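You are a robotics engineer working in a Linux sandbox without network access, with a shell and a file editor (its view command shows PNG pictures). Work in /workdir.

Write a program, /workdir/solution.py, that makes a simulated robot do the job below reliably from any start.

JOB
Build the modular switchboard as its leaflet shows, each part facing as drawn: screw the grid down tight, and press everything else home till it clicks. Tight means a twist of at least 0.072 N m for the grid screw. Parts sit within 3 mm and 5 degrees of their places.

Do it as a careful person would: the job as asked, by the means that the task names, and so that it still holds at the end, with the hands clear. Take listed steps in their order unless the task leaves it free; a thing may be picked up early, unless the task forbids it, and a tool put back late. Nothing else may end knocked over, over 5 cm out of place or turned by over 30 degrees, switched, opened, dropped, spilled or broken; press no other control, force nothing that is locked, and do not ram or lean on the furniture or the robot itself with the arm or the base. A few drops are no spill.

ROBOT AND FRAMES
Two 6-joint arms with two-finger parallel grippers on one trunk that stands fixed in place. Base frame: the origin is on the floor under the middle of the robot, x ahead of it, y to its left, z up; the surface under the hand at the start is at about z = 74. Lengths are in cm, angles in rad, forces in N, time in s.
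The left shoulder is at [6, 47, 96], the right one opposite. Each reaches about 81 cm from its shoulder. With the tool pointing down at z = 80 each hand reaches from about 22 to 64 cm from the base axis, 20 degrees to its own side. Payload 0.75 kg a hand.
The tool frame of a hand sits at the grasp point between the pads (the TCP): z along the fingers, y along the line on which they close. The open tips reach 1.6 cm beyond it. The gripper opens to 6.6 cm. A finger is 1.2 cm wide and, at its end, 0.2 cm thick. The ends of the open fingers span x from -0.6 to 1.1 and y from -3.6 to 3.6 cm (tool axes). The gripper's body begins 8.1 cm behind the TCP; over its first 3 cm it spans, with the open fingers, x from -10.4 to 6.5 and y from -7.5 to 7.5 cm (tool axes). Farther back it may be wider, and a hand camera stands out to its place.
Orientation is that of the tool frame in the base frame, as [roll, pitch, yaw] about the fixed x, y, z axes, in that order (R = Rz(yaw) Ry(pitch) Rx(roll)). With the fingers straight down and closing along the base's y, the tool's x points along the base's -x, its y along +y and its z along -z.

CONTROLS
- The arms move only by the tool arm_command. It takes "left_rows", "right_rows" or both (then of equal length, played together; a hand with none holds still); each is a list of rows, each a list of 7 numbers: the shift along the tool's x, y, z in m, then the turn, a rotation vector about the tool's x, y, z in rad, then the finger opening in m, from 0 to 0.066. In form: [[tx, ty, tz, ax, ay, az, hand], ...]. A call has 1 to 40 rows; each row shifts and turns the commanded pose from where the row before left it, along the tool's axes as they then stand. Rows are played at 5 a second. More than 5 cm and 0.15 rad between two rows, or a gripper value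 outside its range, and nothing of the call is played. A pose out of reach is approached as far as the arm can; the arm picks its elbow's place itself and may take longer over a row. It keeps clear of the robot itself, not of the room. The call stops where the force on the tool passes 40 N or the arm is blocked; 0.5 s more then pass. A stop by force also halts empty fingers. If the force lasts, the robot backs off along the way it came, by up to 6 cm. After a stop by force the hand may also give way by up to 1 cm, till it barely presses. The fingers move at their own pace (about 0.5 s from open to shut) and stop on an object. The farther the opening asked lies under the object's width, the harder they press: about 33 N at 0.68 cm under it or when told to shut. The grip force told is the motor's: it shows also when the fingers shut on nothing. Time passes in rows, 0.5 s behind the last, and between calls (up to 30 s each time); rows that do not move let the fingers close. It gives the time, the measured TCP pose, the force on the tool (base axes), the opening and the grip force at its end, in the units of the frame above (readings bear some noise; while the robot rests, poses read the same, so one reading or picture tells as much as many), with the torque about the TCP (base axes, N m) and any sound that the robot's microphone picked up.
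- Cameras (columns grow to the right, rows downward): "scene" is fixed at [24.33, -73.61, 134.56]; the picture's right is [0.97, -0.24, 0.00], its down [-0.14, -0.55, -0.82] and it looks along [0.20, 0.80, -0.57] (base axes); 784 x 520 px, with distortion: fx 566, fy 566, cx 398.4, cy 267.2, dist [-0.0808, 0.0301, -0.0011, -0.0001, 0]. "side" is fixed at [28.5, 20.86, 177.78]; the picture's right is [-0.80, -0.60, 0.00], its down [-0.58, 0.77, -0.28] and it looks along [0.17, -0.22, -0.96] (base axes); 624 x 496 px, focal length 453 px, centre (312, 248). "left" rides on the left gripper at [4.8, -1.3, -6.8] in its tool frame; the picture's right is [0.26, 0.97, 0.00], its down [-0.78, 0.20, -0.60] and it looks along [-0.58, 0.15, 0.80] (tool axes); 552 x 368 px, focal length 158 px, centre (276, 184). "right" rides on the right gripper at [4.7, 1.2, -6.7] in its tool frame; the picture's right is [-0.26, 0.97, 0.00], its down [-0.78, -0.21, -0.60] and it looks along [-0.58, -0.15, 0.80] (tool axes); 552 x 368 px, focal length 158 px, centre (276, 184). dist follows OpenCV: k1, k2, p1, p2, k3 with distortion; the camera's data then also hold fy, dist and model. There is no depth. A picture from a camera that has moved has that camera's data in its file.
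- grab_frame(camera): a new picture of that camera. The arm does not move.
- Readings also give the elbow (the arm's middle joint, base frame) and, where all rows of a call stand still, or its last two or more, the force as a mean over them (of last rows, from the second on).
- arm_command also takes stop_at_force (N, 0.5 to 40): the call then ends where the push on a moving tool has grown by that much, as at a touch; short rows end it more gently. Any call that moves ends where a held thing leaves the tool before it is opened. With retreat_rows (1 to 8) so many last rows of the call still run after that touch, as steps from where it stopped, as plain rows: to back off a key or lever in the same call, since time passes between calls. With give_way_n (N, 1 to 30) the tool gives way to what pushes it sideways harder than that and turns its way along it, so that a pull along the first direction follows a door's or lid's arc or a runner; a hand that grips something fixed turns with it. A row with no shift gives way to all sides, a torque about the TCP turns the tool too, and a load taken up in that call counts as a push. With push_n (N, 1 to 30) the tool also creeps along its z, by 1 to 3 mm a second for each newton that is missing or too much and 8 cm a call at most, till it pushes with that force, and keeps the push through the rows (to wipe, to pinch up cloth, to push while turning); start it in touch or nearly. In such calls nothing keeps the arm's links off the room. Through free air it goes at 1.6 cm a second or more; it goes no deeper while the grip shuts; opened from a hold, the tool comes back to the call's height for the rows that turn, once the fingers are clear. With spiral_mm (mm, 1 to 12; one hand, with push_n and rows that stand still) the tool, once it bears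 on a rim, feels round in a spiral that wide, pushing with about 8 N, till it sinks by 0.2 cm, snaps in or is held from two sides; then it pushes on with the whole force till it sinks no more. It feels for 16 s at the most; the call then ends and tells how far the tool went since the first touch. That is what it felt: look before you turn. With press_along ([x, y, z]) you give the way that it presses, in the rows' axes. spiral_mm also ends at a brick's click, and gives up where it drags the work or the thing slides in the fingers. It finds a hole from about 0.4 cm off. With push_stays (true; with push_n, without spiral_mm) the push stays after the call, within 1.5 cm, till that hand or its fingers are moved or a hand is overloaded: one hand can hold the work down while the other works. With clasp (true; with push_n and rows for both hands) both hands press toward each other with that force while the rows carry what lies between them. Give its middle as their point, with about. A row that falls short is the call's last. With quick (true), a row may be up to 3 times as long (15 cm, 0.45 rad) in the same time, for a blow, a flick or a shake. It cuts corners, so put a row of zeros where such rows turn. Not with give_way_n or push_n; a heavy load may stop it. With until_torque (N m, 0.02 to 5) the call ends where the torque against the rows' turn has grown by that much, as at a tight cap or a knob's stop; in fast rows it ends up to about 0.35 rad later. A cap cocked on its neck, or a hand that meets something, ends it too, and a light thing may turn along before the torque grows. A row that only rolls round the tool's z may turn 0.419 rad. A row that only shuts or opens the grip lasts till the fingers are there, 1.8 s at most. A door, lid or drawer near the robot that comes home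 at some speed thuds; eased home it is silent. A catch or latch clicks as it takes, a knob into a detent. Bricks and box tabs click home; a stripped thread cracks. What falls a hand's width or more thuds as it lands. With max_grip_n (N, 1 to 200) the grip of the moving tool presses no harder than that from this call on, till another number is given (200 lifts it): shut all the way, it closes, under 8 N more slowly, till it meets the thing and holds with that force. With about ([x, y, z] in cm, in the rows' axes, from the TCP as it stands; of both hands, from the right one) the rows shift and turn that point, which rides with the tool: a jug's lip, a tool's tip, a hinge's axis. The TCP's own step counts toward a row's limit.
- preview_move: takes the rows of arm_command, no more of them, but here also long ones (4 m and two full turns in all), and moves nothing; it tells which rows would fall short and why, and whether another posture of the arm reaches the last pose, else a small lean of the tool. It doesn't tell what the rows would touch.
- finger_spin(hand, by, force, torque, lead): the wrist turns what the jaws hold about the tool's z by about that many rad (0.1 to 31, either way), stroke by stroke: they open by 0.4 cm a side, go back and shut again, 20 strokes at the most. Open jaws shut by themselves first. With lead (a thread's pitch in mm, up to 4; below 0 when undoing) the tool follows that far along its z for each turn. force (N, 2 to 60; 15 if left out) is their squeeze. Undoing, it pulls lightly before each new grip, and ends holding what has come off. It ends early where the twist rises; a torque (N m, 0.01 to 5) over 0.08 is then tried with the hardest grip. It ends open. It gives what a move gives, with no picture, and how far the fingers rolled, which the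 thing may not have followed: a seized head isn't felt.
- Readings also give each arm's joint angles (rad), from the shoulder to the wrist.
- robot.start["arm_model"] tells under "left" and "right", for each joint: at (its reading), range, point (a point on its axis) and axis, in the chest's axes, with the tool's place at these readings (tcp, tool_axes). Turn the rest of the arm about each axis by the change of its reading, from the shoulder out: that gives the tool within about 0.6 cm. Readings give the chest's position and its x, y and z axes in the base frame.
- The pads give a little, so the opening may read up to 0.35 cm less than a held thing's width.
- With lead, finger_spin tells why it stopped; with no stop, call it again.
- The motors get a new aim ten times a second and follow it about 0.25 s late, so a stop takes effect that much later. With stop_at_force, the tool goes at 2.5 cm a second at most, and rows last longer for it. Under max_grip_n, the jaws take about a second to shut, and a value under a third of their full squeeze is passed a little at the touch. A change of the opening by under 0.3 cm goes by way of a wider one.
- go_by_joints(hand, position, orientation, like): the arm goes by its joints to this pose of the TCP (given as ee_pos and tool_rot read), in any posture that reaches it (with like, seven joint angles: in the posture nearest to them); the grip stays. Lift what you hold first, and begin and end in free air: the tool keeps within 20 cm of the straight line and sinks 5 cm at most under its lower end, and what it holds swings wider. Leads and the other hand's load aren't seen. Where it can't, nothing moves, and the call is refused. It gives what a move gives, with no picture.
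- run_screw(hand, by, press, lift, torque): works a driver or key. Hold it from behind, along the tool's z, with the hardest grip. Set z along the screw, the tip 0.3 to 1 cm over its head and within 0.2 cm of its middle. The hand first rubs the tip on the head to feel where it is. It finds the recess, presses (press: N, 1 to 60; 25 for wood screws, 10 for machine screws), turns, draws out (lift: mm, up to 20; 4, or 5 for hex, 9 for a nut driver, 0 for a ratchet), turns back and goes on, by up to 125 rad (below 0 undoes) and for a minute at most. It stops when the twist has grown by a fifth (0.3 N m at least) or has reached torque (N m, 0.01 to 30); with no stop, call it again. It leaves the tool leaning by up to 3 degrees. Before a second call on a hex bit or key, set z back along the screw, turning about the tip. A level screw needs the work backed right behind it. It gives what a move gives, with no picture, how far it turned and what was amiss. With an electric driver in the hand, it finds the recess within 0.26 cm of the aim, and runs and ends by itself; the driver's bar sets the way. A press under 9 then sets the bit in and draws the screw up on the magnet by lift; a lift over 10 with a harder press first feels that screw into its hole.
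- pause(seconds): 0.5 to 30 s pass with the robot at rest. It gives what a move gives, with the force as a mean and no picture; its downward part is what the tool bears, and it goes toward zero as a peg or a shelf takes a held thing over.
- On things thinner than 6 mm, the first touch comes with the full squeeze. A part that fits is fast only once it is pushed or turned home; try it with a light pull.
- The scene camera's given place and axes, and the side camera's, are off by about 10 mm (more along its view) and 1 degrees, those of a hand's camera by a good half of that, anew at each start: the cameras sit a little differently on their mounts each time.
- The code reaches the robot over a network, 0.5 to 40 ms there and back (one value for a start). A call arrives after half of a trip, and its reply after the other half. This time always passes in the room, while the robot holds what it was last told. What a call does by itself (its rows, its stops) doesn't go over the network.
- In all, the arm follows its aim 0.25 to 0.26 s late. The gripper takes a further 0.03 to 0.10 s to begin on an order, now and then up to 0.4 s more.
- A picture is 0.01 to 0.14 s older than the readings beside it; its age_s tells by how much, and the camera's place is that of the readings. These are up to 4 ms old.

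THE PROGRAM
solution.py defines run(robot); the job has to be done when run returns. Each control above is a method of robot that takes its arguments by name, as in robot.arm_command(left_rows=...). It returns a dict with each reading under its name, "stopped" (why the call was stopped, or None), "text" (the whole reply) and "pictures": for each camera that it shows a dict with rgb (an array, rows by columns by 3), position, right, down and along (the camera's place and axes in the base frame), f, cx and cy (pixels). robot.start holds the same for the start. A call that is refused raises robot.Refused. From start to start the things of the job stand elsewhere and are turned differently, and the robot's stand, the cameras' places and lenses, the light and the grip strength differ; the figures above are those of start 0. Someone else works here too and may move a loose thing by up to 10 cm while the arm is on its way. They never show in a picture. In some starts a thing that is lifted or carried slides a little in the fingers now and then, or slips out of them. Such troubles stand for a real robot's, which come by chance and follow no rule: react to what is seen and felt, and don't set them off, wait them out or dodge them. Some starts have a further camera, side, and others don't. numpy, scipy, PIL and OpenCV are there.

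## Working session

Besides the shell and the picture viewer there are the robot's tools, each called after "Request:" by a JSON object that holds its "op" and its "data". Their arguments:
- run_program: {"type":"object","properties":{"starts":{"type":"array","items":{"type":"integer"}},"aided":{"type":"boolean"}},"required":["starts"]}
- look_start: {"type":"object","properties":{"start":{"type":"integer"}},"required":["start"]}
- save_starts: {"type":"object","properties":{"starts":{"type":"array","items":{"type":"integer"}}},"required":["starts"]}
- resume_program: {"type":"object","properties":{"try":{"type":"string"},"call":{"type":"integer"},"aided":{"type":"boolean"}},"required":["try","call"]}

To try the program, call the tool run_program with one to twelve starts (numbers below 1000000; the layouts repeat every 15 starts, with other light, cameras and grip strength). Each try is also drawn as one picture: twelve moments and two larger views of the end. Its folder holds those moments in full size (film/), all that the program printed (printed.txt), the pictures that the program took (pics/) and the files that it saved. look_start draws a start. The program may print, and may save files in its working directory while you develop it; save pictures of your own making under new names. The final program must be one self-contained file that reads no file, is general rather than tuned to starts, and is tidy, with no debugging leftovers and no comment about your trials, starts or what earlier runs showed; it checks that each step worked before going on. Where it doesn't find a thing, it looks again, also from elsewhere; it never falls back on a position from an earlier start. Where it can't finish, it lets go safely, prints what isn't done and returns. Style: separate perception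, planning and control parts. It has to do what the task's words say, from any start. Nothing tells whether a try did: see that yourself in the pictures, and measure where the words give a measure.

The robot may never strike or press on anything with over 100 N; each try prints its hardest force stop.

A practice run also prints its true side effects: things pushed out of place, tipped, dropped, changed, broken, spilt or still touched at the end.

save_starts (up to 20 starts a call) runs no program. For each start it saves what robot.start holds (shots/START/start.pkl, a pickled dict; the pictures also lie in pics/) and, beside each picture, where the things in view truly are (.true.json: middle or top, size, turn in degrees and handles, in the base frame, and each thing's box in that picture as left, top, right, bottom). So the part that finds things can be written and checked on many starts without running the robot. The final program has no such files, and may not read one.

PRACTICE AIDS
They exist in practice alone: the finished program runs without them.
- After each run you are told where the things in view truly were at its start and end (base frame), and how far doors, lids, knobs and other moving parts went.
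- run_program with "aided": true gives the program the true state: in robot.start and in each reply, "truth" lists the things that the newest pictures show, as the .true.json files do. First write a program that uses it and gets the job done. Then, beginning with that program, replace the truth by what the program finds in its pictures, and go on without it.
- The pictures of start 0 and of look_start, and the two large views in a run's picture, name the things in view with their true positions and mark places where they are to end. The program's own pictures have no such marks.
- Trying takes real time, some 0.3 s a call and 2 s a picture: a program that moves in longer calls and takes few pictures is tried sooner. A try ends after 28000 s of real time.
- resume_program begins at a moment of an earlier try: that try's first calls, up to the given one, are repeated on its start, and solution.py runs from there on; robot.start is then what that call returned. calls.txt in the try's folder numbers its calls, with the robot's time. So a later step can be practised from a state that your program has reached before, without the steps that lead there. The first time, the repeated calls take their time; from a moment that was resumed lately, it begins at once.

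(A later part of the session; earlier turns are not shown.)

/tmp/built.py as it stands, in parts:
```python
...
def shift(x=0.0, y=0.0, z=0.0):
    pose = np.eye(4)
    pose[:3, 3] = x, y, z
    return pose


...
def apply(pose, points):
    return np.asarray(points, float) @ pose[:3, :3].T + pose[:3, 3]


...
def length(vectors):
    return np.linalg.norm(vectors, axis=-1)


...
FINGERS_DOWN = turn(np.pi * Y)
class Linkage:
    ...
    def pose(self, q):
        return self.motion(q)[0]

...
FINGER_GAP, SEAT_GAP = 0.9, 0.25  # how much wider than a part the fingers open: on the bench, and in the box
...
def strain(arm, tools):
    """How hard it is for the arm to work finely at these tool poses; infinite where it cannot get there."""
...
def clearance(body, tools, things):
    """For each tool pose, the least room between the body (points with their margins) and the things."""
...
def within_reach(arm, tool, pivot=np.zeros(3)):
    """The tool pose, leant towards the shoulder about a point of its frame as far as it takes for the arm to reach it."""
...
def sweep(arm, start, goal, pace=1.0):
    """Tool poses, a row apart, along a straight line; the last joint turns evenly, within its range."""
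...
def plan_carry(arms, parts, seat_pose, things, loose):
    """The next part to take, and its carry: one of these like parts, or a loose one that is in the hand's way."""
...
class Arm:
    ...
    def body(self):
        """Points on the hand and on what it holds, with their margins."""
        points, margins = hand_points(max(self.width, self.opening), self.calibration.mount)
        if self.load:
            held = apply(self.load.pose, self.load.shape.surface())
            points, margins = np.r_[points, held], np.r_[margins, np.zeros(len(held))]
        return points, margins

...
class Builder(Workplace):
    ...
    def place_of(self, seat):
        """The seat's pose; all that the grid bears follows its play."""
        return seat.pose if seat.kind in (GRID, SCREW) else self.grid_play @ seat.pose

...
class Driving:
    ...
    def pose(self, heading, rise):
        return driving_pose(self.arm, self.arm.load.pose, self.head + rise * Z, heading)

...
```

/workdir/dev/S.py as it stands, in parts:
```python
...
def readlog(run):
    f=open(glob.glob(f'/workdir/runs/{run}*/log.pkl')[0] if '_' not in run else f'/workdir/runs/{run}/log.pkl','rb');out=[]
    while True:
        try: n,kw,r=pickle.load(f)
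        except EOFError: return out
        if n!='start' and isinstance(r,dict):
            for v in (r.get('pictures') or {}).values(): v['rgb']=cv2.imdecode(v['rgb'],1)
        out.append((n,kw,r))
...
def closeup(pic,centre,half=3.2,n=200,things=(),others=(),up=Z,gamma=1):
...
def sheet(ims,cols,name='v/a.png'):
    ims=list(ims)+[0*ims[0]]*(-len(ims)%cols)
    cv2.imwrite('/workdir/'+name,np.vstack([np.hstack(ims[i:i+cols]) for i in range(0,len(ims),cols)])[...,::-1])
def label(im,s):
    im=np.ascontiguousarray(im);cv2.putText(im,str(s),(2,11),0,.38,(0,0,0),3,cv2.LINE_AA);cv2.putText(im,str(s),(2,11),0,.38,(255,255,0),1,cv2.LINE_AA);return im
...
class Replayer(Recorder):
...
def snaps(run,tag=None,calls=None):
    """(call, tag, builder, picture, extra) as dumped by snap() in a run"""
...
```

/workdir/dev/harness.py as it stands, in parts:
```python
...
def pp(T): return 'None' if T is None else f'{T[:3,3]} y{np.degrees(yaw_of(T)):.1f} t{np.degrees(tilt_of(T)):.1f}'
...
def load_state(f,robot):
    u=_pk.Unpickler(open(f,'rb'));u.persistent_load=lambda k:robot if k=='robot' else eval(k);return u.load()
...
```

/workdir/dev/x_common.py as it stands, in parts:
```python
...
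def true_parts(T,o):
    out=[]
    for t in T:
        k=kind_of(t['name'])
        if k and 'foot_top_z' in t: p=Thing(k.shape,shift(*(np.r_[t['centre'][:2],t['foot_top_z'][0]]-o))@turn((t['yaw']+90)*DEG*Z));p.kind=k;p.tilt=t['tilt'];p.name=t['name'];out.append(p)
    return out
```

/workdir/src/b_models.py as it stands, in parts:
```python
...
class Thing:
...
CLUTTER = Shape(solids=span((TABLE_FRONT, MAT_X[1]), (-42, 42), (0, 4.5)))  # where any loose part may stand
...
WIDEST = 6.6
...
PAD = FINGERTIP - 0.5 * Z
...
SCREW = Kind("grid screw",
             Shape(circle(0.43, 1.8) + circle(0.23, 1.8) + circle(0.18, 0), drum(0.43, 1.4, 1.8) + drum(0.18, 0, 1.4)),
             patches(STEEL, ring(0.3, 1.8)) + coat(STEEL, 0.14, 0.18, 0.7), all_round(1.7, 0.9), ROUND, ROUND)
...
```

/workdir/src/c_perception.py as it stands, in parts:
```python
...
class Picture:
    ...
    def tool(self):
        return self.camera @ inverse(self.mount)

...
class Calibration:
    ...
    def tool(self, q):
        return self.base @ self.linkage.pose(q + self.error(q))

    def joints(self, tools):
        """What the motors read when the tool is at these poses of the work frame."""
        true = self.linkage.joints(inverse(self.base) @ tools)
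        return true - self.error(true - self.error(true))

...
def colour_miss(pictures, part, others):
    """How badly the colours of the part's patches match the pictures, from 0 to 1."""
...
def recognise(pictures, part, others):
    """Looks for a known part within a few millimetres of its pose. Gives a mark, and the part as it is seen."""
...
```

```bash
cd /workdir && sed -n 300,570p src/c_perception.py; cat dev/S.py; cat dev/sum.sh
```

```text
        weight = picture.shows(points) * np.maximum((unit(sight) * normals).sum(1) - 0.3, 0) * (20 / length(sight)) ** 3
        weight *= ~picture.blocked(points + 0.05 * normals, [part, *others])
        errors = picture.tones(points) - picture.mat_tone - expected
        hand_shadow = np.interp(length(sight).mean(), [9, 18], [0.9, 0.1])
        errors[:, 0] -= np.clip(weight @ errors[:, 0] / (weight.sum() + 1e-9), -hand_shadow, 0.1)
        squares = ((errors / tolerance) ** 2).sum(1)
        misses, weights = misses + weight * squares / (squares + 4), weights + weight
    counts = np.minimum(weights, 0.5 * weights.max()) * (1 - 0.7 * upright[:, 0])
    return float(counts @ (misses / (weights + 1e-9)) / counts.sum()) if counts.any() else 1.0


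def rocker_evidence(pictures, part, others):
    """The log odds that a rocker's raised end, whose walls lie in shade, is where its pose has it."""
    evidence = 0.0
    for picture in pictures:
        side = np.sign(apply(inverse(part.pose), picture.eye)[1])
        xs = np.r_[np.linspace(1.0, 1.75, 6), -np.linspace(1.0, 1.75, 6)]
        wall, top = (apply(part.pose, lattice(xs, [side * y], [z])) for y, z in ((0.9, 3.65), (0.45, 3.77)))
        foot, head, along = picture.project(apply(part.pose, [(1.4, 0, 3.5), (1.4, 0, 3.8), (0, 0, 3.5)]))
        width = abs(np.linalg.det([head - foot, unit(along - foot)]))
        if width > 0.7 and picture.shows(wall).all() and not picture.blocked(wall, others, 0.1).any():
            shade = (picture.tones(top) - picture.tones(wall))[:, 0] @ np.sign(xs) / 6
            evidence += np.clip(50 * (width - 0.4) * shade, -12, 12)
    return evidence


def arrow_evidence(pictures, part, others):
    """The log odds that the grid's yellow arrow points the way that its pose has it."""
    evidence = 0.0
    points = apply(part.pose, lattice([-0.42, 0.42], [-0.42, 0.42], [0.5]))
    for picture in pictures:
        if picture.shows(points).all() and not picture.blocked(points, others).any():
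            evidence += np.clip(15 * picture.tones(points)[:, 1] @ [1, 1, -1, -1], -12, 12)
    return evidence


FACING_SIGNS = {ROCKER: rocker_evidence, GRID: arrow_evidence}
CELL = 0.125
SURE, LIKELY = 0.7, 0.45  # the marks from which on a part counts as seen: anywhere, and where it was before


def edge_field(pictures, low, high, height, things):
    """How edges run on a level plane where the pictures agree: complex numbers at twice their normals' angle."""
    rows, columns = np.ceil(np.subtract(high, low) / CELL / 4).astype(int)
    coarse = lattice(low[0] + CELL * (4 * np.arange(rows) + 1.5), low[1] + CELL * (4 * np.arange(columns) + 1.5), [height])
    plane = np.array([[0, CELL, low[0]], [CELL, 0, low[1]], [0, 0, height], [0, 0, 1]])
    size = 4 * columns, 4 * rows
    total, weights = np.zeros(size[::-1], np.complex64), 0.02
    for picture in pictures:
        distance = length(coarse - picture.eye)
        weight = picture.shows(coarse) * (distance < 36) * (picture.eye[2] - height) / distance * (15 / distance) ** 2
        weight[weight > 0] *= ~picture.blocked(coarse[weight > 0], things)
        if weight.max() > 0:
            lens = np.array([[picture.focal, 0, picture.middle[0]], [0, picture.focal, picture.middle[1]], Z])
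            flat = cv2.warpPerspective(picture.rgb, lens @ inverse(picture.camera)[:3] @ plane, size,
                                       flags=cv2.WARP_INVERSE_MAP | cv2.INTER_LINEAR, borderMode=cv2.BORDER_REPLICATE)
            slopes = cv2.Scharr(flat, -1, 0, 1, scale=1 / 32) + 1j * cv2.Scharr(flat, -1, 1, 0, scale=1 / 32)
            squares = np.einsum("ijk,ijk->ij", slopes, slopes)
            weight = cv2.resize(np.maximum(weight, 0).reshape(rows, columns).astype(np.float32), size)
            total += squares * (weight / (abs(squares) + 60))
            weights += weight
    return total / weights


def top_outline(shape, pose):
    """The main edges of a shape as seen from above: their height, and points and directions as complex numbers."""
    eye = apply(inverse(pose), 6 * shape.radius * Z)
    points, ways = [], []
    for start, end in shape.outline(eye):
        way = pose[:3, :3] @ (end - start)
        count = int(length(way[:2]) / 0.05)
        points += [start + (i + 0.5) / count * (end - start) for i in range(count)]
        ways += [unit(way[:2])] * count
    shown = ~shape.hides(eye, np.array(points))
    points, ways = apply(pose, points)[shown], np.array(ways)[shown]
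    height = np.percentile(points[:, 2], 55, method="nearest")
    level = abs(points[:, 2] - height) < 0.3
    return round(height, 2), points[level, :2] @ [1, 1j], ways[level] @ [1, 1j]


def outline_matches(field, points, ways, sector, count):
    """The places (from the field's corner) and the yaws within the sector at which an outline lies best."""
    radius = abs(points).max()
    stride = 4 if radius > 8 else 1
    cell = stride * CELL
    field = field.reshape(len(field) // stride, stride, -1, stride).mean((1, 3))
    half = int(radius / cell) + 3
    yaws = np.linspace(0, sector, int(sector * radius / (2.5 * cell)) + 1, endpoint=False)
    best, best_yaw = np.full(field.shape, -1.0, np.float32), np.zeros(field.shape)
    for yaw in yaws:
        spots, pattern = points * np.exp(1j * yaw) / cell, np.zeros((2 * half + 1,) * 2, np.complex64)
        np.add.at(pattern, tuple(np.round([spots.real, spots.imag]).astype(int) + half), -ways ** 2 * np.exp(2j * yaw))
        match = sum(cv2.filter2D(np.ascontiguousarray(of(field)), -1, np.ascontiguousarray(of(pattern)),
                                 borderType=cv2.BORDER_CONSTANT) for of in (np.real, np.imag)) / len(points)
        best, best_yaw = np.maximum(best, match), np.where(match > best, yaw, best_yaw)
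    peaks = np.argwhere((best == cv2.dilate(best, np.ones((13, 13)))) & (best > 0.2 / stride ** 0.5))
    peaks = peaks[np.argsort(-best[tuple(peaks.T)])[:count]]
    return [(peak * cell + (cell - CELL) / 2, best_yaw[tuple(peak)]) for peak in peaks]


def resting_poses(kind, tipped):
    """The ways in which a part lies on a level plane, with the turn after which each looks the same from above."""
    if kind is DRIVER:
        return [(DRIVER_LYING, 2 * np.pi)]
    if not tipped:
        return [(shift(), 2 * np.pi / kind.outlines)]
    poses = []
    for rotation, repeats in ((np.pi * X, kind.outlines), (np.pi / 2 * X, 1), (np.pi / 2 * Y, 1))[:2 + (kind.outlines == 2)]:
        corners = apply(turn(rotation), kind.shape.edges.reshape(-1, 3))
        middle = (corners.min(0) + corners.max(0)) / 2
        poses.append((shift(-middle[0], -middle[1], -corners[:, 2].min()) @ turn(rotation), 2 * np.pi / repeats))
    return poses


def nearest_pictures(pictures, thing, count):
    points = apply(thing.pose, thing.shape.surface())
    worth = np.array([p.shows(points).mean() / length(p.eye - points.mean(0)) ** 2 for p in pictures])
    return [pictures[i] for i in np.argsort(-worth)[:count] if worth[i] > max(0.25 * worth.max(), 3e-4)]


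def examine(pictures, kind, pose, others, habit=0.0):
    """Fits a part of this kind near the pose and turns it the right way round. Gives it with a mark of about 1.

    The habit is by how much another way round must look better than the given one.
    """
    pictures = nearest_pictures(pictures, Thing(kind.shape, pose), 6)
    turns = kind.turns(kind.outlines)[:kind.outlines // kind.symmetry]
    if min(colour_miss(pictures, Part(kind, pose @ t), others) for t in turns) > 0.66:
        return 0.0, None
    tilt = 0.01 if tilt_of(pose) < 0.05 else 0.1
    scale = pictures[0].focal / length(pictures[0].eye - pose[:3, 3])
    reaches = [reach for reach in (9, 6, 4) if reach < scale * (0.3 + 0.04 * kind.shape.radius)] + [3, 2]
    covariance = spread(0.3, 0.3, 0.03 + 2 * tilt, tilt, tilt, 0.1)
    fits = [locate(pictures, Thing(kind.shape, pose @ shift(z=along)), covariance, reaches, others)
            for along in ((0, 0.8, -0.8, 1.6) if kind is DRIVER else (0,))]
    pose = max(fits, key=lambda fit: fit.share).pose
    unhidden = sum(len(edge_points(picture, Thing(kind.shape, pose), [])[0]) for picture in pictures)
    marked = []
    for t in turns:
        fit = locate(pictures, Thing(kind.shape, pose @ t), covariance / 4, [2], others)
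        part = Part(kind, fit.pose)
        part.evidence = FACING_SIGNS[kind](pictures, part, others) if kind in FACING_SIGNS else 0.0
        marked.append((fit.found / max(fit.sought + 3, 0.75 * unhidden) + 0.25 - colour_miss(pictures, part, others), part))
    return max(marked, key=lambda entry: entry[0] + 0.1 * entry[1].evidence + habit * (entry is marked[0]))


def recognise(pictures, part, others):
    """Looks for a known part within a few millimetres of its pose. Gives a mark, and the part as it is seen."""
    best = 0.0, None
    for x, y in ((0, 0), (0, 0.5), (0, -0.5), (0.5, 0), (-0.5, 0)):
        mark, seen = examine(pictures, part.kind, shift(x, y) @ part.pose, others, habit=0.1)
        if mark > best[0] + 0.04:
            best = mark, seen
        if best[0] > 0.95:
            break
    return best


def overlap(part, others):
    core = apply(part.pose, (part.shape.surface() + part.shape.surface().mean(0)) / 2)
    return any(other.distance(core).min() < 0 or part.distance(apply(other.pose, other.shape.centres)).min() < 0
               for other in others)


def can_rest(part, things):
    """Whether something bears the part, and nothing else takes up its room."""
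    footprint = apply(part.pose, part.shape.surface())
    footprint[:, 2] = footprint[:, 2].min()
    return min(thing.distance(footprint).min() for thing in things) < 0.3 and not overlap(part, things)


def find_parts(pictures, kinds, areas, things, tipped=False):
    """Finds parts of these kinds, each at most as often as it is listed, that rest on the areas (low, high, z)."""
    found, fields = [], {}
    for _, group in itertools.groupby(sorted(kinds, key=lambda k: -k.shape.radius), lambda k: k.shape.radius > 2.5):
        wanted, marked, known = list(group), [], [*things, *found]
        for kind, area in itertools.product(dict.fromkeys(wanted), range(len(areas))):
            low, high, z = np.subtract(areas[area][0], 4), np.add(areas[area][1], 4), areas[area][2]
            for rest, sector in resting_poses(kind, tipped):
                height, points, ways = top_outline(kind.shape, rest)
                if (area, height) not in fields:
                    fields[area, height] = edge_field(pictures, low, high, z + height, known)
                count = int(np.clip(np.prod(high - low) / 60, 4, 14))
                for place, yaw in outline_matches(fields[area, height], points, ways, sector, count):
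                    pose = shift(*low + place, z) @ turn(yaw * Z) @ rest
                    if (place > 3).all() and (place < high - low - 3).all():
                        marked.append(examine(pictures, kind, pose, known))
        for mark, part in sorted(marked, key=lambda entry: -entry[0]):
            if mark > 0.4: part.mark = mark  #dbg
            if mark > SURE and part.kind in wanted and can_rest(part, [*things, *found]):
                wanted.remove(part.kind)
                found.append(part)
    return found


def locate_held(picture, shape, holds):
    """Fits the pose, in the tool's frame, of the part between the fingers.

    It is near one of the given holds, unless it has slid or swung. Gives the fit and the hold to expect from now on.
    """
    tool = picture.tool
    axes = np.kron(np.eye(2), tool[:3, :3]) @ lever(holds[0][:3, 3] - PAD)
    swing = min(0.2, 1.0 / shape.radius)

    def fitted(hold, play, reaches):
        covariance = axes @ spread(play, 0.04, play, 0.02, 0.4 * play, 0.02) @ axes.T
        fit = locate([picture], Thing(shape, tool @ hold), covariance, reaches)
        return replace(fit, pose=inverse(tool) @ fit.pose)

    reaches = (6, 4, 3, 2) if shape.radius > 3 else (3, 2)
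    still, hold = max(((fitted(hold, 0.08, reaches), hold) for hold in holds), key=lambda pair: pair[0].share)
    best, to_beat = still, still.share + 0.04 + 6 / max(still.sought, 1)
    for x, z, pitch in sorted(lattice([0, -0.5, 0.5], [0, 0.4], np.arange(-2, 3)), key=length):
        if to_beat > (0.9 if x or z or pitch else 1):
            break
        fit = fitted(shift(*PAD + [x, 0, z]) @ turn(pitch * swing * Y) @ shift(*-PAD) @ hold, 0.2, (7, 4, 3, 2))
        if fit.share > to_beat and fit.found > best.found:
            best, to_beat = fit, fit.share + 0.05
    return best, (hold if best is still and shape.radius < 3 else best.pose)


def trace_blade(picture, background, pose, reach):
    """Where the screwdriver's blade shows against an earlier picture without it, within reach of its given pose.

    Gives its tip and a point on its shaft, both on the plane through the given axis that faces the camera.
    """
    cell, axis = 0.03, pose[:3, 2]
    across = unit(np.cross(axis, picture.eye - pose[:3, 3]))
    lateral, axial = np.arange(-reach - 1, reach + 1, cell), np.arange(-reach - 1, 8, cell)
    points = pose[:3, 3] + axial[:, None, None] * axis + lateral[:, None] * across
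    behind = picture.eye + unit(points - picture.eye) * length(pose[:3, 3] - picture.eye)
    shown = picture.shows(points) & background.shows(behind)
    change = np.log((picture.colours(picture.project(points)) + 15) / (background.colours(background.project(behind)) + 15))
    change = np.clip(length(change - np.median(change[shown], 0)) - 0.1, 0, 1.2) * shown
    ridge = cv2.filter2D(np.minimum(change, 0.4), -1, np.repeat([[-1, 0, 1, 1, 0, -1]], [7, 3, 7, 8, 3, 7], 1) / 14)
    rows, columns = np.flatnonzero(axial > 0.5)[::3], np.flatnonzero(abs(lateral) < reach)
    slopes = np.linspace(-0.07, 0.07, 25) * reach
    lines = columns[:, None] + np.round(slopes[:, None, None] * axial / cell).astype(int)
    scores = ridge[rows, lines[..., rows]].mean(-1)
    line = lines[np.unravel_index(scores.argmax(), scores.shape)]
    band = np.take_along_axis(change, np.clip(line[:, None] + np.arange(-20, 21), 0, len(lateral) - 1), 1)
    heights, widths = np.meshgrid(np.arange(-25, 26) * cell, abs(np.arange(-15, 16)) * cell, indexing="ij")
    point = np.float32(widths < np.minimum(0.25, 0.07 + 0.5 * heights)) * (heights > 0)
    match = cv2.matchTemplate(np.float32(band), point, cv2.TM_CCOEFF_NORMED)[axial[25:-25] < reach]
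    row, column = np.add(np.unravel_index(match.argmax(), match.shape), (25, -5))
    trace_blade.seen = change, match.max(), scores.max(), row, line  #dbg
    if match.max() < 0.6:
        return None
    return points[row, line[row] + column], points[-1, line[-1]]


def locate_driver(sights, pose, covariance, reach):
    """The screwdriver's pose from pictures with their backgrounds; None unless each of them shows its blade."""
    stiffness, pull = np.linalg.inv(covariance), np.zeros(6)
    for picture, background in sights:
        seen = trace_blade(picture, background, pose, reach)
        if seen is None:
            return None
        for point, height in zip(seen, (0, 8)):
            ray, offset = point - picture.eye, height * pose[:3, 2]
            across = unit(np.cross(pose[:3, 2], ray))
            for normal in (across / 0.06,) if height else (across / 0.02, unit(np.cross(across, ray)) / 0.04):
                slope = normal @ lever(offset)[:3]
                stiffness += np.outer(slope, slope)
                pull += slope * (normal @ (point - pose[:3, 3] - offset))
    return nudged(pose, np.linalg.solve(stiffness, pull))
import sys,pickle,json,glob,time,linecache
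sys.path.insert(0,'/workdir')
from dev.build import build
from dev.mont import mont
_src=build();open('/tmp/built.py','w').write(_src)
exec(compile(_src,'/tmp/built.py','exec'))
def readlog(run):
    f=open(glob.glob(f'/workdir/runs/{run}*/log.pkl')[0] if '_' not in run else f'/workdir/runs/{run}/log.pkl','rb');out=[]
    while True:
        try: n,kw,r=pickle.load(f)
        except EOFError: return out
        if n!='start' and isinstance(r,dict):
            for v in (r.get('pictures') or {}).values(): v['rgb']=cv2.imdecode(v['rgb'],1)
        out.append((n,kw,r))
def overlay(pic,things,others=(),sc=2,fingers=False):
    im=cv2.resize(np.clip(pic.rgb,0,255).astype(np.uint8),None,fx=sc,fy=sc,interpolation=cv2.INTER_CUBIC)
    if fingers: cv2.drawContours(im,cv2.findContours(cv2.resize(pic.fingers.astype(np.uint8),None,fx=sc,fy=sc),cv2.RETR_LIST,1)[0],-1,(255,0,255),1)
    for t in things:
        for u in pic.project(edge_points(pic,t,[o for o in (*things,*others) if o is not t],4)[0]): cv2.circle(im,tuple(np.round(((u+.5)*sc-.5)*16).astype(int)),14,(0,255,255),-1,cv2.LINE_AA,4)
    return im
def P4(p,R):
    T=np.eye(4);T[:3,:3]=R;T[:3,3]=p;return T
exec(open('/workdir/dev/x_common.py').read())
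class Stub:
    def __init__(s,st): s.start=st
def replay(run,n=None,cal=None):
    """pictures of a run with the calibration applied; each has .other (tool of the other arm), .truth, .call"""
    LG=readlog(run);cal=cal or (f'/workdir/runs/{run}/cal.pkl' if n is None else None)
    st=LG[0][2] if n is None else pickle.load(open(f'/workdir/shots/{n}/start.pkl','rb'));A={s:Arm(Stub(st),s,[]) for s in('left','right')};out=[]
    for a,c in zip(A.values(),pickle.load(open(cal or f'/workdir/dev/cal{n}.pkl','rb'))):
        c['linkage']=a.linkage;a.calibration.__dict__.update(c)
    for i,(name,kw,r) in enumerate(LG):
        if isinstance(r,str): continue
        if name!='grab_frame':
            for a in A.values(): a.read(r)
        elif kw['camera'] in A:
            a=A[kw['camera']];a.robot.grab_frame=lambda camera:r
            p=a.picture();p.side=a.side;p.call=i;p.raw=r['pictures'][a.side]['rgb'];p.truth=r.get('truth');p.origin=origin(a);p.other=A['left' if a.side=='right' else 'right'].tool;out.append(p)
    return out
def fitdims(make,dims,groups,reaches=(3,2,2),sig=.15):
    """groups: list of [pictures,pose,cov,others]"""
    from scipy.optimize import least_squares
    keys=list(dims);x0=np.array([dims[k] for k in keys],float);x=x0.copy()
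    for reach in reaches:
        O=[];sh=make(**dict(zip(keys,x)))
        for gi,g in enumerate(groups):
            for p in g[0]:
                t=Thing(sh,g[1]);pts,nr=edge_points(p,t,g[3],3)
                if not len(pts): continue
                px,st=nearest_edges(p,p.project(pts),nr,reach);eye=apply(inverse(g[1]),p.eye)
                E=sh.outline(eye);loc=apply(inverse(g[1]),pts);d=E[:,1]-E[:,0]
                fr=np.clip(((loc[:,None]-E[:,0])*d).sum(-1)/(d*d).sum(-1),0,1);idx=length(loc[:,None]-E[:,0]-fr[...,None]*d).argmin(1)
                m=st>6;O.append((gi,p,eye,idx[m],fr[np.arange(len(idx)),idx][m,None],px[m],nr[m]))
        def res(v):
            sh=make(**dict(zip(keys,v[:len(keys)])));st=v[len(keys):].reshape(-1,6);o=[(v[:len(keys)]-x0)/sig*.3]
            for gi,p,eye,idx,fr,px,nr in O:
                E=sh.outline(eye);o.append(((p.project(apply(nudged(groups[gi][1],st[gi]),E[idx,0]*(1-fr)+E[idx,1]*fr))-px)*nr).sum(1))
            return np.concatenate(o+[s/np.sqrt(np.diag(g[2])) for s,g in zip(st,groups)])
        s=least_squares(res,np.r_[x,np.zeros(6*len(groups))],loss='cauchy',f_scale=.4,max_nfev=8);x=s.x[:len(keys)]
        for g,st in zip(groups,s.x[len(keys):].reshape(-1,6)): g[1]=nudged(g[1],st)
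    print({k:round(float(v),2) for k,v in zip(keys,x)},np.median(abs(s.fun)).round(2))
    return make(**dict(zip(keys,x)))
def zoom(pic,things,centre,half=45,sc=4,others=(),gamma=1):
    u=pic.project(np.array(centre,float));M=np.array([[sc,0,(half-u[0])*sc],[0,sc,(half-u[1])*sc]])
    im=cv2.warpAffine(getattr(pic,'raw',None) if hasattr(pic,'raw') else np.clip(pic.rgb,0,255).astype(np.uint8),M,(int(2*half*sc),int(2*half*sc)),flags=cv2.INTER_CUBIC)
    if gamma!=1: im=(255*(im/255.)**gamma).astype(np.uint8)
    for t in things:
        for v in pic.project(edge_points(pic,t,[o for o in (*things,*others) if o is not t],3)[0]): cv2.circle(im,tuple(np.round((M@[*v,1])*16).astype(int)),14,(0,255,255),-1,cv2.LINE_AA,4)
    return im
def set5(ks=range(6)):
    out=[]
    for d in pickle.load(open('/workdir/dev/set5.pkl','rb')):
        if d['k'] in ks:
            raw=cv2.imdecode(d['png'],1);p=Picture(dict(rgb=raw,f=157.9,cx=276,cy=184),None,d['w'],d['mount'],d['camera']);p.raw=raw;p.k=d['k'];p.truth=d['truth'];p.origin=d['origin'];out.append(p)
    return out
def all_true(n):
    seen=[]
    for f in sorted(glob.glob(f'/workdir/shots/{n}/pics/*.true.json')):
        for t in json.load(open(f))['things']:
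            if not any(s['name']==t['name'] and length(np.subtract(s['centre'],t['centre']))<.5 for s in seen): seen.append(t)
    return seen
def views_of(P,kind,far=18):
    V=[]
    for p in P:
        if not p.truth: continue
        parts=true_parts(p.truth,p.origin)
        for t in parts:
            if t.kind is kind and t.tilt<3:
                e=apply(inverse(t.pose),p.eye)-[0,0,kind.shape.high[2]];c=apply(t.pose,kind.shape.surface())
                if length(e)<far and p.shows(c).all() and not p.blocked(c,[o for o in parts if o is not t]).mean()>.1: V.append((length(e),p,t,e,[o for o in parts if o is not t]))
    return sorted(V,key=lambda v:v[0])
def survey(n):
    D,seen,o=pickle.load(open(f'/workdir/dev/set{n}.pkl','rb'));out=[]
    for d in D:
        raw=cv2.imdecode(d['png'],1);p=Picture(dict(rgb=raw,f=d['f'],cx=276,cy=184),d['joints'],d['w'],d['mount'],d['camera']);p.raw=raw;p.truth=seen;p.origin=o;p.side=d['side'];p.call=d['call'];p.n=n
        if p.eye[2]<37: out.append(p)
    return out,true_parts(seen,o)
SETS=(15,17,18,21,22,26,27,40)
def closeup(pic,centre,half=3.2,n=200,things=(),others=(),up=Z,gamma=1):
    a=unit(np.array(centre,float)-pic.eye);r=unit(np.cross(a,up+[1e-3,0,0]));d=np.cross(a,r);D=length(centre-pic.eye)
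    g=lattice(*[np.linspace(-half,half,n)]*2);px=pic.project(centre+g[:,:1]*d+g[:,1:]*r).reshape(n,n,2).astype(np.float32)
    im=cv2.remap(pic.raw if hasattr(pic,'raw') else np.clip(pic.rgb,0,255).astype(np.uint8),px,None,cv2.INTER_CUBIC)
    if gamma!=1: im=(255*(im/255.)**gamma).astype(np.uint8)
    for t in things:
        q=edge_points(pic,t,[o for o in (*things,*others) if o is not t],2)[0]-pic.eye
        for v in (np.c_[q@r,q@d]/(q@a)[:,None]*D/half+1)*(n-1)/2: cv2.circle(im,tuple(np.round(v*16).astype(int)),10,(0,255,255),-1,cv2.LINE_AA,4)
    return im
def sheet(ims,cols,name='v/a.png'):
    ims=list(ims)+[0*ims[0]]*(-len(ims)%cols)
    cv2.imwrite('/workdir/'+name,np.vstack([np.hstack(ims[i:i+cols]) for i in range(0,len(ims),cols)])[...,::-1])
def label(im,s):
    im=np.ascontiguousarray(im);cv2.putText(im,str(s),(2,11),0,.38,(0,0,0),3,cv2.LINE_AA);cv2.putText(im,str(s),(2,11),0,.38,(255,255,0),1,cv2.LINE_AA);return im
def fitted(n):
    out=[]
    for name,pose in pickle.load(open('/workdir/dev/fitted.pkl','rb'))[n]:
        k=kind_of(name);t=Thing(k.shape,pose);t.kind=k;t.name=name;out.append(t)
    return out
def all_views(kind,far=20,sets=SETS,cache={}):
    V=[]
    for n in sets:
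        if n not in cache: cache[n]=survey(n)[0]
        parts=fitted(n)
        for t in parts:
            if t.kind is kind:
                o=[x for x in parts if x is not t]+[Thing(BOX)];c=apply(t.pose,kind.shape.surface());c=c[c[:,2]>c[:,2].max()-.2]
                for p in cache[n]:
                    e=apply(inverse(t.pose),p.eye)-[0,0,kind.shape.high[2]]
                    if length(e)<far and p.shows(c).all() and not p.blocked(c,o).mean()>.1: V.append((length(e),p,t,e,o))
    return sorted(V,key=lambda v:v[0])
def mosaic(P,z,xs=(-16,22),ys=(-43,42),c=.1):
    a,b=np.arange(xs[1],xs[0],-c),np.arange(ys[1],ys[0],-c);g=lattice(a,b,[z]).reshape(len(a),len(b),3);S=0;W=1e-30
    for p in P:
        w=p.shows(g)*((p.eye[2]-z)/length(g-p.eye))**30/length(g-p.eye)**4;S=S+w[...,None]*p.colours(p.project(g));W=W+w
    im=np.ascontiguousarray(np.clip(S/W[...,None],0,255).astype(np.uint8))
    for x in range(-15,25,5):
        for y in range(-40,45,5): cv2.drawMarker(im,(int((ys[1]-y)/c),int((xs[1]-x)/c)),(0,255,255),0,5)
    return im
def builder(n):
    LG=readlog(f'025_start{n}');J=Builder(Stub(LG[0][2]))
    for a,c in zip(J.arms,pickle.load(open(f'/workdir/runs/025_start{n}/cal.pkl','rb'))): c['linkage']=a.linkage;a.calibration.__dict__.update(c)
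    J.loose=[Part(t.kind,t.pose) for t in fitted(n)]+([Part(KNOB,shift(5.95,-14.3))] if n==15 else [])
    return J
import copy,io
class Done(Exception): pass
class Replayer(Recorder):
    class Refused(Exception): pass
    def __init__(s,LG,i): s.LG,s.i=LG,i;s.start=LG[0][2];s.truth=None;s.moved=0;s.last=LG[i][2]
    def __getattr__(s,name):
        def call(**kw):
            s.i+=1
            if s.i>=len(s.LG) or s.LG[s.i][0]!=name: raise Done(s.i)
            r=s.LG[s.i][2]
            if isinstance(r,str): raise s.Refused(r)
            if r.get('truth'): s.truth=r['truth']
            return r
        return call
def seat_calls(run):
    return {int(l.split()[2]):int(l[1:l.index(']')]) for l in open(f'/workdir/runs/{run}/say.txt') if ' SEAT ' in l}
def snaps(run,tag=None,calls=None):
    """(call, tag, builder, picture, extra) as dumped by snap() in a run"""
    LG=readlog(run);f=open(f'/workdir/runs/{run}/snaps.pkl','rb')
    while True:
        try: i,t,blob=pickle.load(f)
        except EOFError: return
        if (tag and t!=tag) or (calls is not None and i not in calls): continue
        R=Replayer(LG,i-1);u=pickle.Unpickler(io.BytesIO(blob));u.persistent_load=lambda k:R if k=='robot' else None if k=='none' else eval(k);J,x=u.load()
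        p=J.arm.picture();p.raw=LG[i][2]['pictures'][J.arm.side]['rgb'];p.truth=R.truth;p.origin=origin(J.arm);R.i-=1
        yield i,t,J,p,x
r=${1:-$(ls /workdir/runs | tail -1 | cut -c1-3)}
for d in /workdir/runs/${r}_*; do echo "== $(basename $d) $(grep SEAT $d/say.txt | awk '{printf "%s@%d ",$3,$NF}')"; grep -E "${2:-FAILURE|END|Error|heard: [^s]|left the|REFUSED|blocked}" $d/say.txt | cut -c1-${3:-170}; done
```

```bash
cd /workdir && ls runs | tr '\n' ' ' | cut -c1-1500; echo; tail -22 runs/044_start1/say.txt | cut -c1-200; echo; tail -14 runs/044_start6/say.txt | cut -c1-200
```

```text
002_start6 003_start0 004_start0 004_start5 005_start0 005_start1 005_start5 006_start6 007_start1 008_start1 009_start1 010_start1 011_start0 011_start1 012_start1 013_start1 014_start1 015_start1 016_start1 017_start1 018_start1 019_start1 020_start1 021_start1 022_start1 023_start1 024_start0 024_start1 024_start5 025_start15 025_start17 025_start18 025_start21 025_start22 025_start26 025_start27 025_start40 026_start21 026_start27 027_start21 028_start21 029_start21 030_start21 031_start21 032_start21 033_start21 034_start21 035_start21 036_start21 037_start10 037_start11 037_start12 037_start2 037_start3 037_start4 037_start7 037_start8 038_start2 039_start2 040_start2 041_start2 042_start2 043_start2 044_start0 044_start1 044_start13 044_start3 044_start5 044_start6 044_start7 044_start9 045_start7 046_start7 047_start7 048_start7 049_start7 050_start7 

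[186] lower 0.1 <-4 -3 22|0.2 -0.0 0.0> [0.5 0.1 2.2]
[187] lower 0.05 <3 6 16|0.1 0.0 0.0> [-7.9 -8.9 2.6]
[188] ! w 1.67 heard: snap
[188] push <5 6 0|-0.0 0.0 0.3> [-10.8 -13.5 11.3]
[192] offset [(103, 109), (105, 109), (58, 98)] <0 -0 8|0.2 0.1 -0.1>
[192] SEAT 1 green earth bar call 191 t 276.4
[192] PLAN green earth bar [17.14 -20.52 0.01] y0.1 t0.4 right 4.34 True tool [17.13 -22.63 1.98] y90.2 t12.0 [-3. -2.1 2.74] y90.0 t12.0
[192] FAILURE there is no free way for the arm
[192] PLAN green earth bar [17.14 -20.52 0.01] y0.1 t0.4 right 4.34 True tool [17.13 -22.63 1.98] y90.2 t12.0 [-3. -2.1 2.74] y90.0 t12.0
[192] FAILURE there is no free way for the arm
[192] PLAN green earth bar [17.14 -20.52 0.01] y0.1 t0.4 right 4.34 True tool [17.13 -22.63 1.98] y90.2 t12.0 [-3. -2.1 2.74] y90.0 t12.0
[192] FAILURE there is no free way for the arm
[192] PLAN green earth bar [17.14 -20.52 0.01] y0.1 t0.4 right 4.34 True tool [17.13 -22.63 1.98] y90.2 t12.0 [-3. -2.1 2.74] y90.0 t12.0
[192] FAILURE there is no free way for the arm
[192] PLAN green earth bar [17.14 -20.52 0.01] y0.1 t0.4 right 4.34 True tool [17.13 -22.63 1.98] y90.2 t12.0 [-3. -2.1 2.74] y90.0 t12.0
[192] FAILURE there is no free way for the arm
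[192] PLAN green earth bar [17.14 -20.52 0.01] y0.1 t0.4 right 4.34 True tool [17.13 -22.63 1.98] y90.2 t12.0 [-3. -2.1 2.74] y90.0 t12.0
[192] FAILURE there is no free way for the arm
[192] PLAN green earth bar [17.14 -20.52 0.01] y0.1 t0.4 right 4.34 True tool [17.13 -22.63 1.98] y90.2 t12.0 [-3. -2.1 2.74] y90.0 t12.0
[192] LAST FAILURE there is no free way for the arm
[192] too many failures
[192] END clock 276.4 real 256.15 cpu 34.83 MB 244

[173] PLAN green earth bar [17.1 -20.54 0.05] y0.1 t0.1 right 3.92 True tool [17.1 -22.65 2.02] y90.1 t12.1 [-3. -2.1 2.74] y90.0 t12.0
[173] FAILURE there is no free way for the arm
[173] PLAN green earth bar [17.1 -20.54 0.05] y0.1 t0.1 right 3.92 True tool [17.1 -22.65 2.02] y90.1 t12.1 [-3. -2.1 2.74] y90.0 t12.0
[173] FAILURE there is no free way for the arm
[173] PLAN green earth bar [17.1 -20.54 0.05] y0.1 t0.1 right 3.92 True tool [17.1 -22.65 2.02] y90.1 t12.1 [-3. -2.1 2.74] y90.0 t12.0
[173] FAILURE there is no free way for the arm
[173] PLAN green earth bar [17.1 -20.54 0.05] y0.1 t0.1 right 3.92 True tool [17.1 -22.65 2.02] y90.1 t12.1 [-3. -2.1 2.74] y90.0 t12.0
[173] FAILURE there is no free way for the arm
[173] PLAN green earth bar [17.1 -20.54 0.05] y0.1 t0.1 right 3.92 True tool [17.1 -22.65 2.02] y90.1 t12.1 [-3. -2.1 2.74] y90.0 t12.0
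[173] FAILURE there is no free way for the arm
[173] PLAN green earth bar [17.1 -20.54 0.05] y0.1 t0.1 right 3.92 True tool [17.1 -22.65 2.02] y90.1 t12.1 [-3. -2.1 2.74] y90.0 t12.0
[173] LAST FAILURE there is no free way for the arm
[173] too many failures
[173] END clock 245.0 real 239.03 cpu 32.66 MB 222
```

```bash
cd /workdir && cat > /tmp/a.py <<'E'
from dev.S import *
run='044_start1'
LG=readlog(run);R=Replayer(LG,191)
J=load_state(f'runs/{run}/state1.pkl',R);J.keep_out=[]
seat=J.seats[1]
parts=[p for p in J.loose if p.kind is seat.kind]
part,carry=plan_carry(J.arms,parts,shift(z=seat.release)@J.place_of(seat),J.things(),J.loose)
arm=carry.arm;print(arm.side,J.arm.side,pp(arm.tool@FINGERS_DOWN),arm.q)
arm.opening=min(carry.opening+FINGER_GAP,WIDEST);planned=part.pose
goal=within_reach(arm, shift(z=max(2.4, 5 - apply(planned @ carry.take, PAD)[2])) @ planned @ carry.take)
print(pp(goal@FINGERS_DOWN),arm.calibration.joints(goal))
things=[*J.things(),Thing(CLUTTER)];start=arm.tool;body=arm.body();tips=[start[2,3],goal[2,3]]
for retreat, rise in itertools.product((0, 5, 10), (0, 3, 6, 10, 16)):
    ends = [within_reach(arm, shift(z=max(min(tips) + rise - pose[2, 3], 0)) @ pose) for pose in (start, goal)]
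    stops = [ends[0], *(within_reach(arm, shift(-retreat) @ end) for end in ends if retreat), ends[1]]
    across = np.array([pose for a, b in itertools.pairwise(stops) for pose in sweep(arm, a, b)])
    s=strain(arm,across);c=np.array([clearance(body,across,[t]) for t in things]);k,i=np.unravel_index(c.argmin(),c.shape)
    print(retreat,rise,len(across),np.isinf(s).sum(),round(c.min(),2),k,i,arm.calibration.joints(across[np.isinf(s)])[:1])
print(arm.linkage.low,arm.linkage.high)
E
python3 - < /tmp/a.py
```

```text
right right [ 3.12 -1.79  5.33] y90.5 t11.6 [ 0.86  0.97  0.88  0.15  1.13 -0.76]
[ 17.13 -22.63   6.18] y90.2 t12.0 [ 0.41  0.89  1.    0.21  1.15 -1.23]
0 0 8 0 -0.83 21 0 []
0 3 8 0 -0.04 3 7 []
0 6 8 0 -0.04 3 7 []
0 10 8 0 -0.04 3 7 []
0 16 8 0 0.36 3 7 []
5 0 12 0 -0.93 21 0 []
5 3 12 0 -0.04 3 11 []
5 6 12 0 -0.04 3 11 []
5 10 12 0 -0.04 3 11 []
5 16 12 0 0.36 3 11 []
10 0 15 0 -0.93 21 0 []
10 3 15 0 -0.04 3 14 []
10 6 15 0 -0.04 3 14 []
10 10 15 0 -0.04 3 14 []
10 16 15 0 0.36 3 14 []
[-3.05 -1.82  0.03 -3.05 -1.83 -3.05] [3.05 1.22 3.11 3.05 2.2  3.05]
```

```bash
cd /workdir && sh dev/sum.sh 044 'SEAT [345]' 100; head -5 runs/050_start7/say.txt; head -5 runs/050_start7/calls.txt; ls runs/050_start7; tail -3 solution.py; ls dev
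```

```text
== 044_start0 0@237 1@426 2@469 3@525 4@858 5@998 6@1121 
[362] SEAT 3 grid screw call 361 t 525.9
[672] SEAT 4 grid screw call 671 t 858.3
[784] SEAT 5 amber indicator call 783 t 998.2
== 044_start1 0@238 1@276 
== 044_start13 0@232 1@260 2@293 3@335 4@880 
[237] SEAT 3 grid screw call 236 t 335.4
[745] SEAT 4 grid screw call 744 t 880.7
== 044_start3 0@187 1@250 2@318 3@360 4@1711 
[262] SEAT 3 grid screw call 261 t 360.3
[1576] SEAT 4 grid screw call 1575 t 1711.9
== 044_start5 0@243 1@361 2@395 3@432 4@649 
[281] SEAT 3 grid screw call 280 t 432.8
[464] SEAT 4 grid screw call 463 t 649.5
== 044_start6 0@177 1@245 
== 044_start7 0@179 1@261 2@359 3@392 
[281] SEAT 3 grid screw call 280 t 392.0
== 044_start9 0@181 1@238 2@315 3@359 
[272] SEAT 3 grid screw call 271 t 359.1
[0] head [0.06 -9.02 5. ] 74 104
[0] driver 94 169 <166 101 37|3.9 -5.3 0.0>
[9] driver <44 -54 61|-2.4 0.6 0.0> tip [0.46 -0.56 1.2 ]
[18] driver <-5 -15 5|0.1 0.6 0.0> tip [-0.1 -0.11 0.62]
[27] driver <0 -3 2|-0.7 0.0 0.0> tip [-0.12 -0.03 0.45]
1 1.2 s arm_command
2 3.5 s arm_command
3 4.8 s arm_command
4 8.8 s arm_command
5 12.8 s arm_command
calls.txt
film
film.png
log.pkl
pics
printed.txt
say.txt
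snaps.pkl
solution.py
    except SystemError as e: say(e)
    except Exception: say(_tb.format_exc());print(_tb.format_exc()[-400:])
    say('END clock',R.last['clock'],'real',_time.time()-t,'cpu',_time.process_time()-c,'MB',__import__('resource').getrusage(0).ru_maxrss//1000)
S.py
ba1.pkl
ba1.py
ba2.pkl
ba2.py
base.py
build.py
cal1.pkl
calls.py
crop.py
ed.py
edge.py
exp_servo.py
fing.pkl
fing.py
fing2.py
fitted.pkl
harness.py
k1.py
k2.py
last.sh
mk25.py
mk5.py
mksnaps.py
mont.py
moves.py
obs.py
p1.py
p2.py
p3.py
p4.py
p5.py
p6.py
plot.py
q1.py
q2.py
q3.py
q4.py
q5.py
set15.pkl
set17.pkl
set18.pkl
set21.pkl
set22.pkl
set26.pkl
set27.pkl
set40.pkl
set5.pkl
show.py
sum.sh
t1.py
t10.py
t11.py
t12.py
t13.py
t14.py
t15.py
t16.py
t2.py
t20.py
t3.py
t4.py
t5.py
t6.py
t7.py
t8.py
t9.py
util.py
x1.py
x10.py
x11.py
x12.py
x13.py
x2.py
x3.py
x4.py
x5.py
x6.py
x7.py
x8.py
x9.py
x_common.py
x_old.py
```

```bash
cd /workdir && cat > /tmp/a.py <<'E'
from dev.ed import sub
sub('d','''    best, best_room = None, 0.3
''','''    best, least = None, np.inf
''')
sub('d','''        room = clearance(body, np.array([ends[0], *across]), things).min()
...
            break
''','''        room = clearance(body, np.array([ends[0], *across]), things)
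        risk = (np.maximum(1.8 - room, 0) ** 3).sum()
        if room.min() > -0.6 and risk < 0.9 * least:
            best, least = sweep(arm, start, ends[0], 0.6) + across + sweep(arm, ends[1], goal, 0.5), risk
        if least == 0:
            break
''')
E
python3 - < /tmp/a.py; cat > /tmp/a.py <<'E'
from dev.S import *
ims=[]
for run in ('044_start5','044_start0','044_start13','044_start3','044_start9','044_start7'):
  k=0
  for i,t,J,p,x in snaps(run,'confirm'):
    if x.kind is SCREW or (run=='044_start0' and i==205):
        mark,seen=recognise([p],x,[J.box,*J.parts(x)])
        tr=[t for t in true_parts(p.truth,p.origin) if t.kind is SCREW and length(t.pose[:2,3]-x.pose[:2,3])<3] if p.truth else []
        print(run,i,pp(x.pose),round(mark,2),round(colour_miss([p],seen or x,[]),2),[pp(t.pose)+' %.0f'%t.tilt for t in tr])
        k+=1
        if k<=8 and len(ims)<40: ims.append(label(closeup(p,apply(x.pose,[0,0,1]),2,150,[seen or x]),f'{run[9:]}:{i} {mark:.2f}'))
        if k>=8: break
sheet(ims,8)
E
python3 - < /tmp/a.py
```

```text
044_start5 286 [ 13.15 -29.34   0.01] y0.0 t0.0 0.84 0.19 ['[ 13.2 -29.3   0. ] y135.0 t0.0 0']
044_start5 289 [ 13.13 -29.21   0.01] y0.0 t0.1 0.89 0.14 ['[ 13.2 -29.3   0. ] y135.0 t0.0 0']
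044_start5 467 [ 16.17 -14.24  -0.  ] y0.0 t0.0 0.56 0.26 ['[ 16.2 -14.3   0. ] y-145.0 t0.0 0']
044_start5 470 [ 15.69 -14.3   -0.  ] y0.0 t0.1 0.59 0.22 ['[ 16.2 -14.3   0. ] y-145.0 t0.0 0']
044_start5 489 [ -9.1 -12.5   0. ] y0.0 t0.0 0.09 0.53 ['[ -8.6 -12.3   0. ] y-143.0 t0.0 0']
044_start5 498 [ -8.58 -12.28  -0.  ] y0.0 t0.0 0.33 0.42 ['[ -8.6 -12.3   0. ] y-143.0 t0.0 0']
044_start5 507 [ -8.58 -12.28  -0.01] y0.0 t0.0 0.39 0.44 ['[ -8.6 -12.3   0. ] y-143.0 t0.0 0']
044_start5 516 [ -8.57 -12.27  -0.01] y-0.0 t0.0 0.78 0.38 ['[ -8.6 -12.3   0. ] y-143.0 t0.0 0']
044_start0 205 [ -9.   -30.69   0.02] y29.5 t0.2 0.44 0.73 []
044_start0 367 [-14.12 -11.9   -1.19] y0.0 t0.1 0.92 0.06 ['[-14.  -11.9  -1.2] y145.0 t0.0 0']
044_start0 370 [-14.02 -11.9   -1.19] y0.0 t0.1 0.88 0.19 ['[-14.  -11.9  -1.2] y145.0 t0.0 0']
044_start0 677 [  0.8  -26.62   0.01] y-0.0 t0.0 0.96 0.18 ['[  0.8 -26.6   0. ] y-70.0 t0.0 0']
044_start0 680 [  0.8  -26.67   0.  ] y-0.0 t0.1 0.92 0.15 ['[  0.8 -26.6   0. ] y-70.0 t0.0 0']
044_start0 699 [-10.6  -6.5   0. ] y0.0 t0.0 0.92 0.06 ['[-10.6  -6.5   0. ] y-70.0 t0.0 0']
044_start0 702 [-10.56  -6.49  -0.  ] y-0.0 t0.0 0.88 0.08 ['[-10.6  -6.5   0. ] y-70.0 t0.0 0']
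044_start13 242 [ -2.43 -32.23   0.02] y-0.0 t0.0 0.95 0.06 ['[ -2.4 -32.2   0. ] y-55.0 t0.0 0']
044_start13 245 [ -2.51 -32.2    0.02] y0.0 t0.1 1.11 0.04 ['[ -2.4 -32.2   0. ] y-55.0 t0.0 0']
044_start13 748 [ 15.54 -28.81   0.49] y0.0 t0.0 0.79 0.21 ['[ 15.6 -28.8   0.5] y180.0 t0.0 0']
044_start13 751 [ 15.47 -28.76   0.49] y0.0 t0.0 0.73 0.16 ['[ 15.6 -28.8   0.5] y180.0 t0.0 0']
044_start13 770 [-10.6  -6.5   0. ] y0.0 t0.0 0.72 0.18 ['[-10.5  -6.7   0. ] y-179.0 t0.0 0']
044_start13 773 [-10.51  -6.53   0.  ] y0.0 t0.0 0.65 0.14 ['[-10.5  -6.7   0. ] y-179.0 t0.0 0']
044_start3 267 [ -0.51 -29.72   0.01] y-0.0 t0.1 1.1 0.04 ['[ -0.5 -29.7   0. ] y133.0 t0.0 0']
044_start3 270 [ -0.51 -29.72   0.01] y-0.0 t0.1 1.0 0.07 ['[ -0.5 -29.7   0. ] y133.0 t0.0 0']
044_start3 1579 [ 16.83 -40.38  -0.  ] y0.0 t0.0 0.68 0.13 ['[ 16.6 -40.4   0. ] y41.0 t0.0 0']
044_start3 1582 [ 16.77 -40.33  -0.  ] y0.0 t0.0 1.04 0.13 ['[ 16.6 -40.4   0. ] y41.0 t0.0 0']
044_start3 1601 [-10.6  -6.5   0. ] y0.0 t0.0 0.67 0.36 ['[-10.7  -6.5   0. ] y42.0 t0.0 0']
044_start3 1604 [-10.65  -6.5   -0.  ] y-0.0 t0.1 0.86 0.21 ['[-10.7  -6.5   0. ] y42.0 t0.0 0']
044_start9 277 [  4.22 -20.56  -0.  ] y-0.0 t0.0 0.89 0.17 ['[  4.2 -20.5   0. ] y116.0 t0.0 0']
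044_start9 280 [  4.16 -20.5   -0.  ] y-0.0 t0.1 0.96 0.08 ['[  4.2 -20.5   0. ] y116.0 t0.0 0']
044_start7 284 [-13.61 -23.02  -1.22] y-0.0 t0.0 0.8 0.18 ['[-13.6 -23.   -1.2] y1.0 t0.0 0']
044_start7 287 [-13.6  -23.06  -1.22] y-0.0 t0.1 1.02 0.05 ['[-13.6 -23.   -1.2] y1.0 t0.0 0']
```

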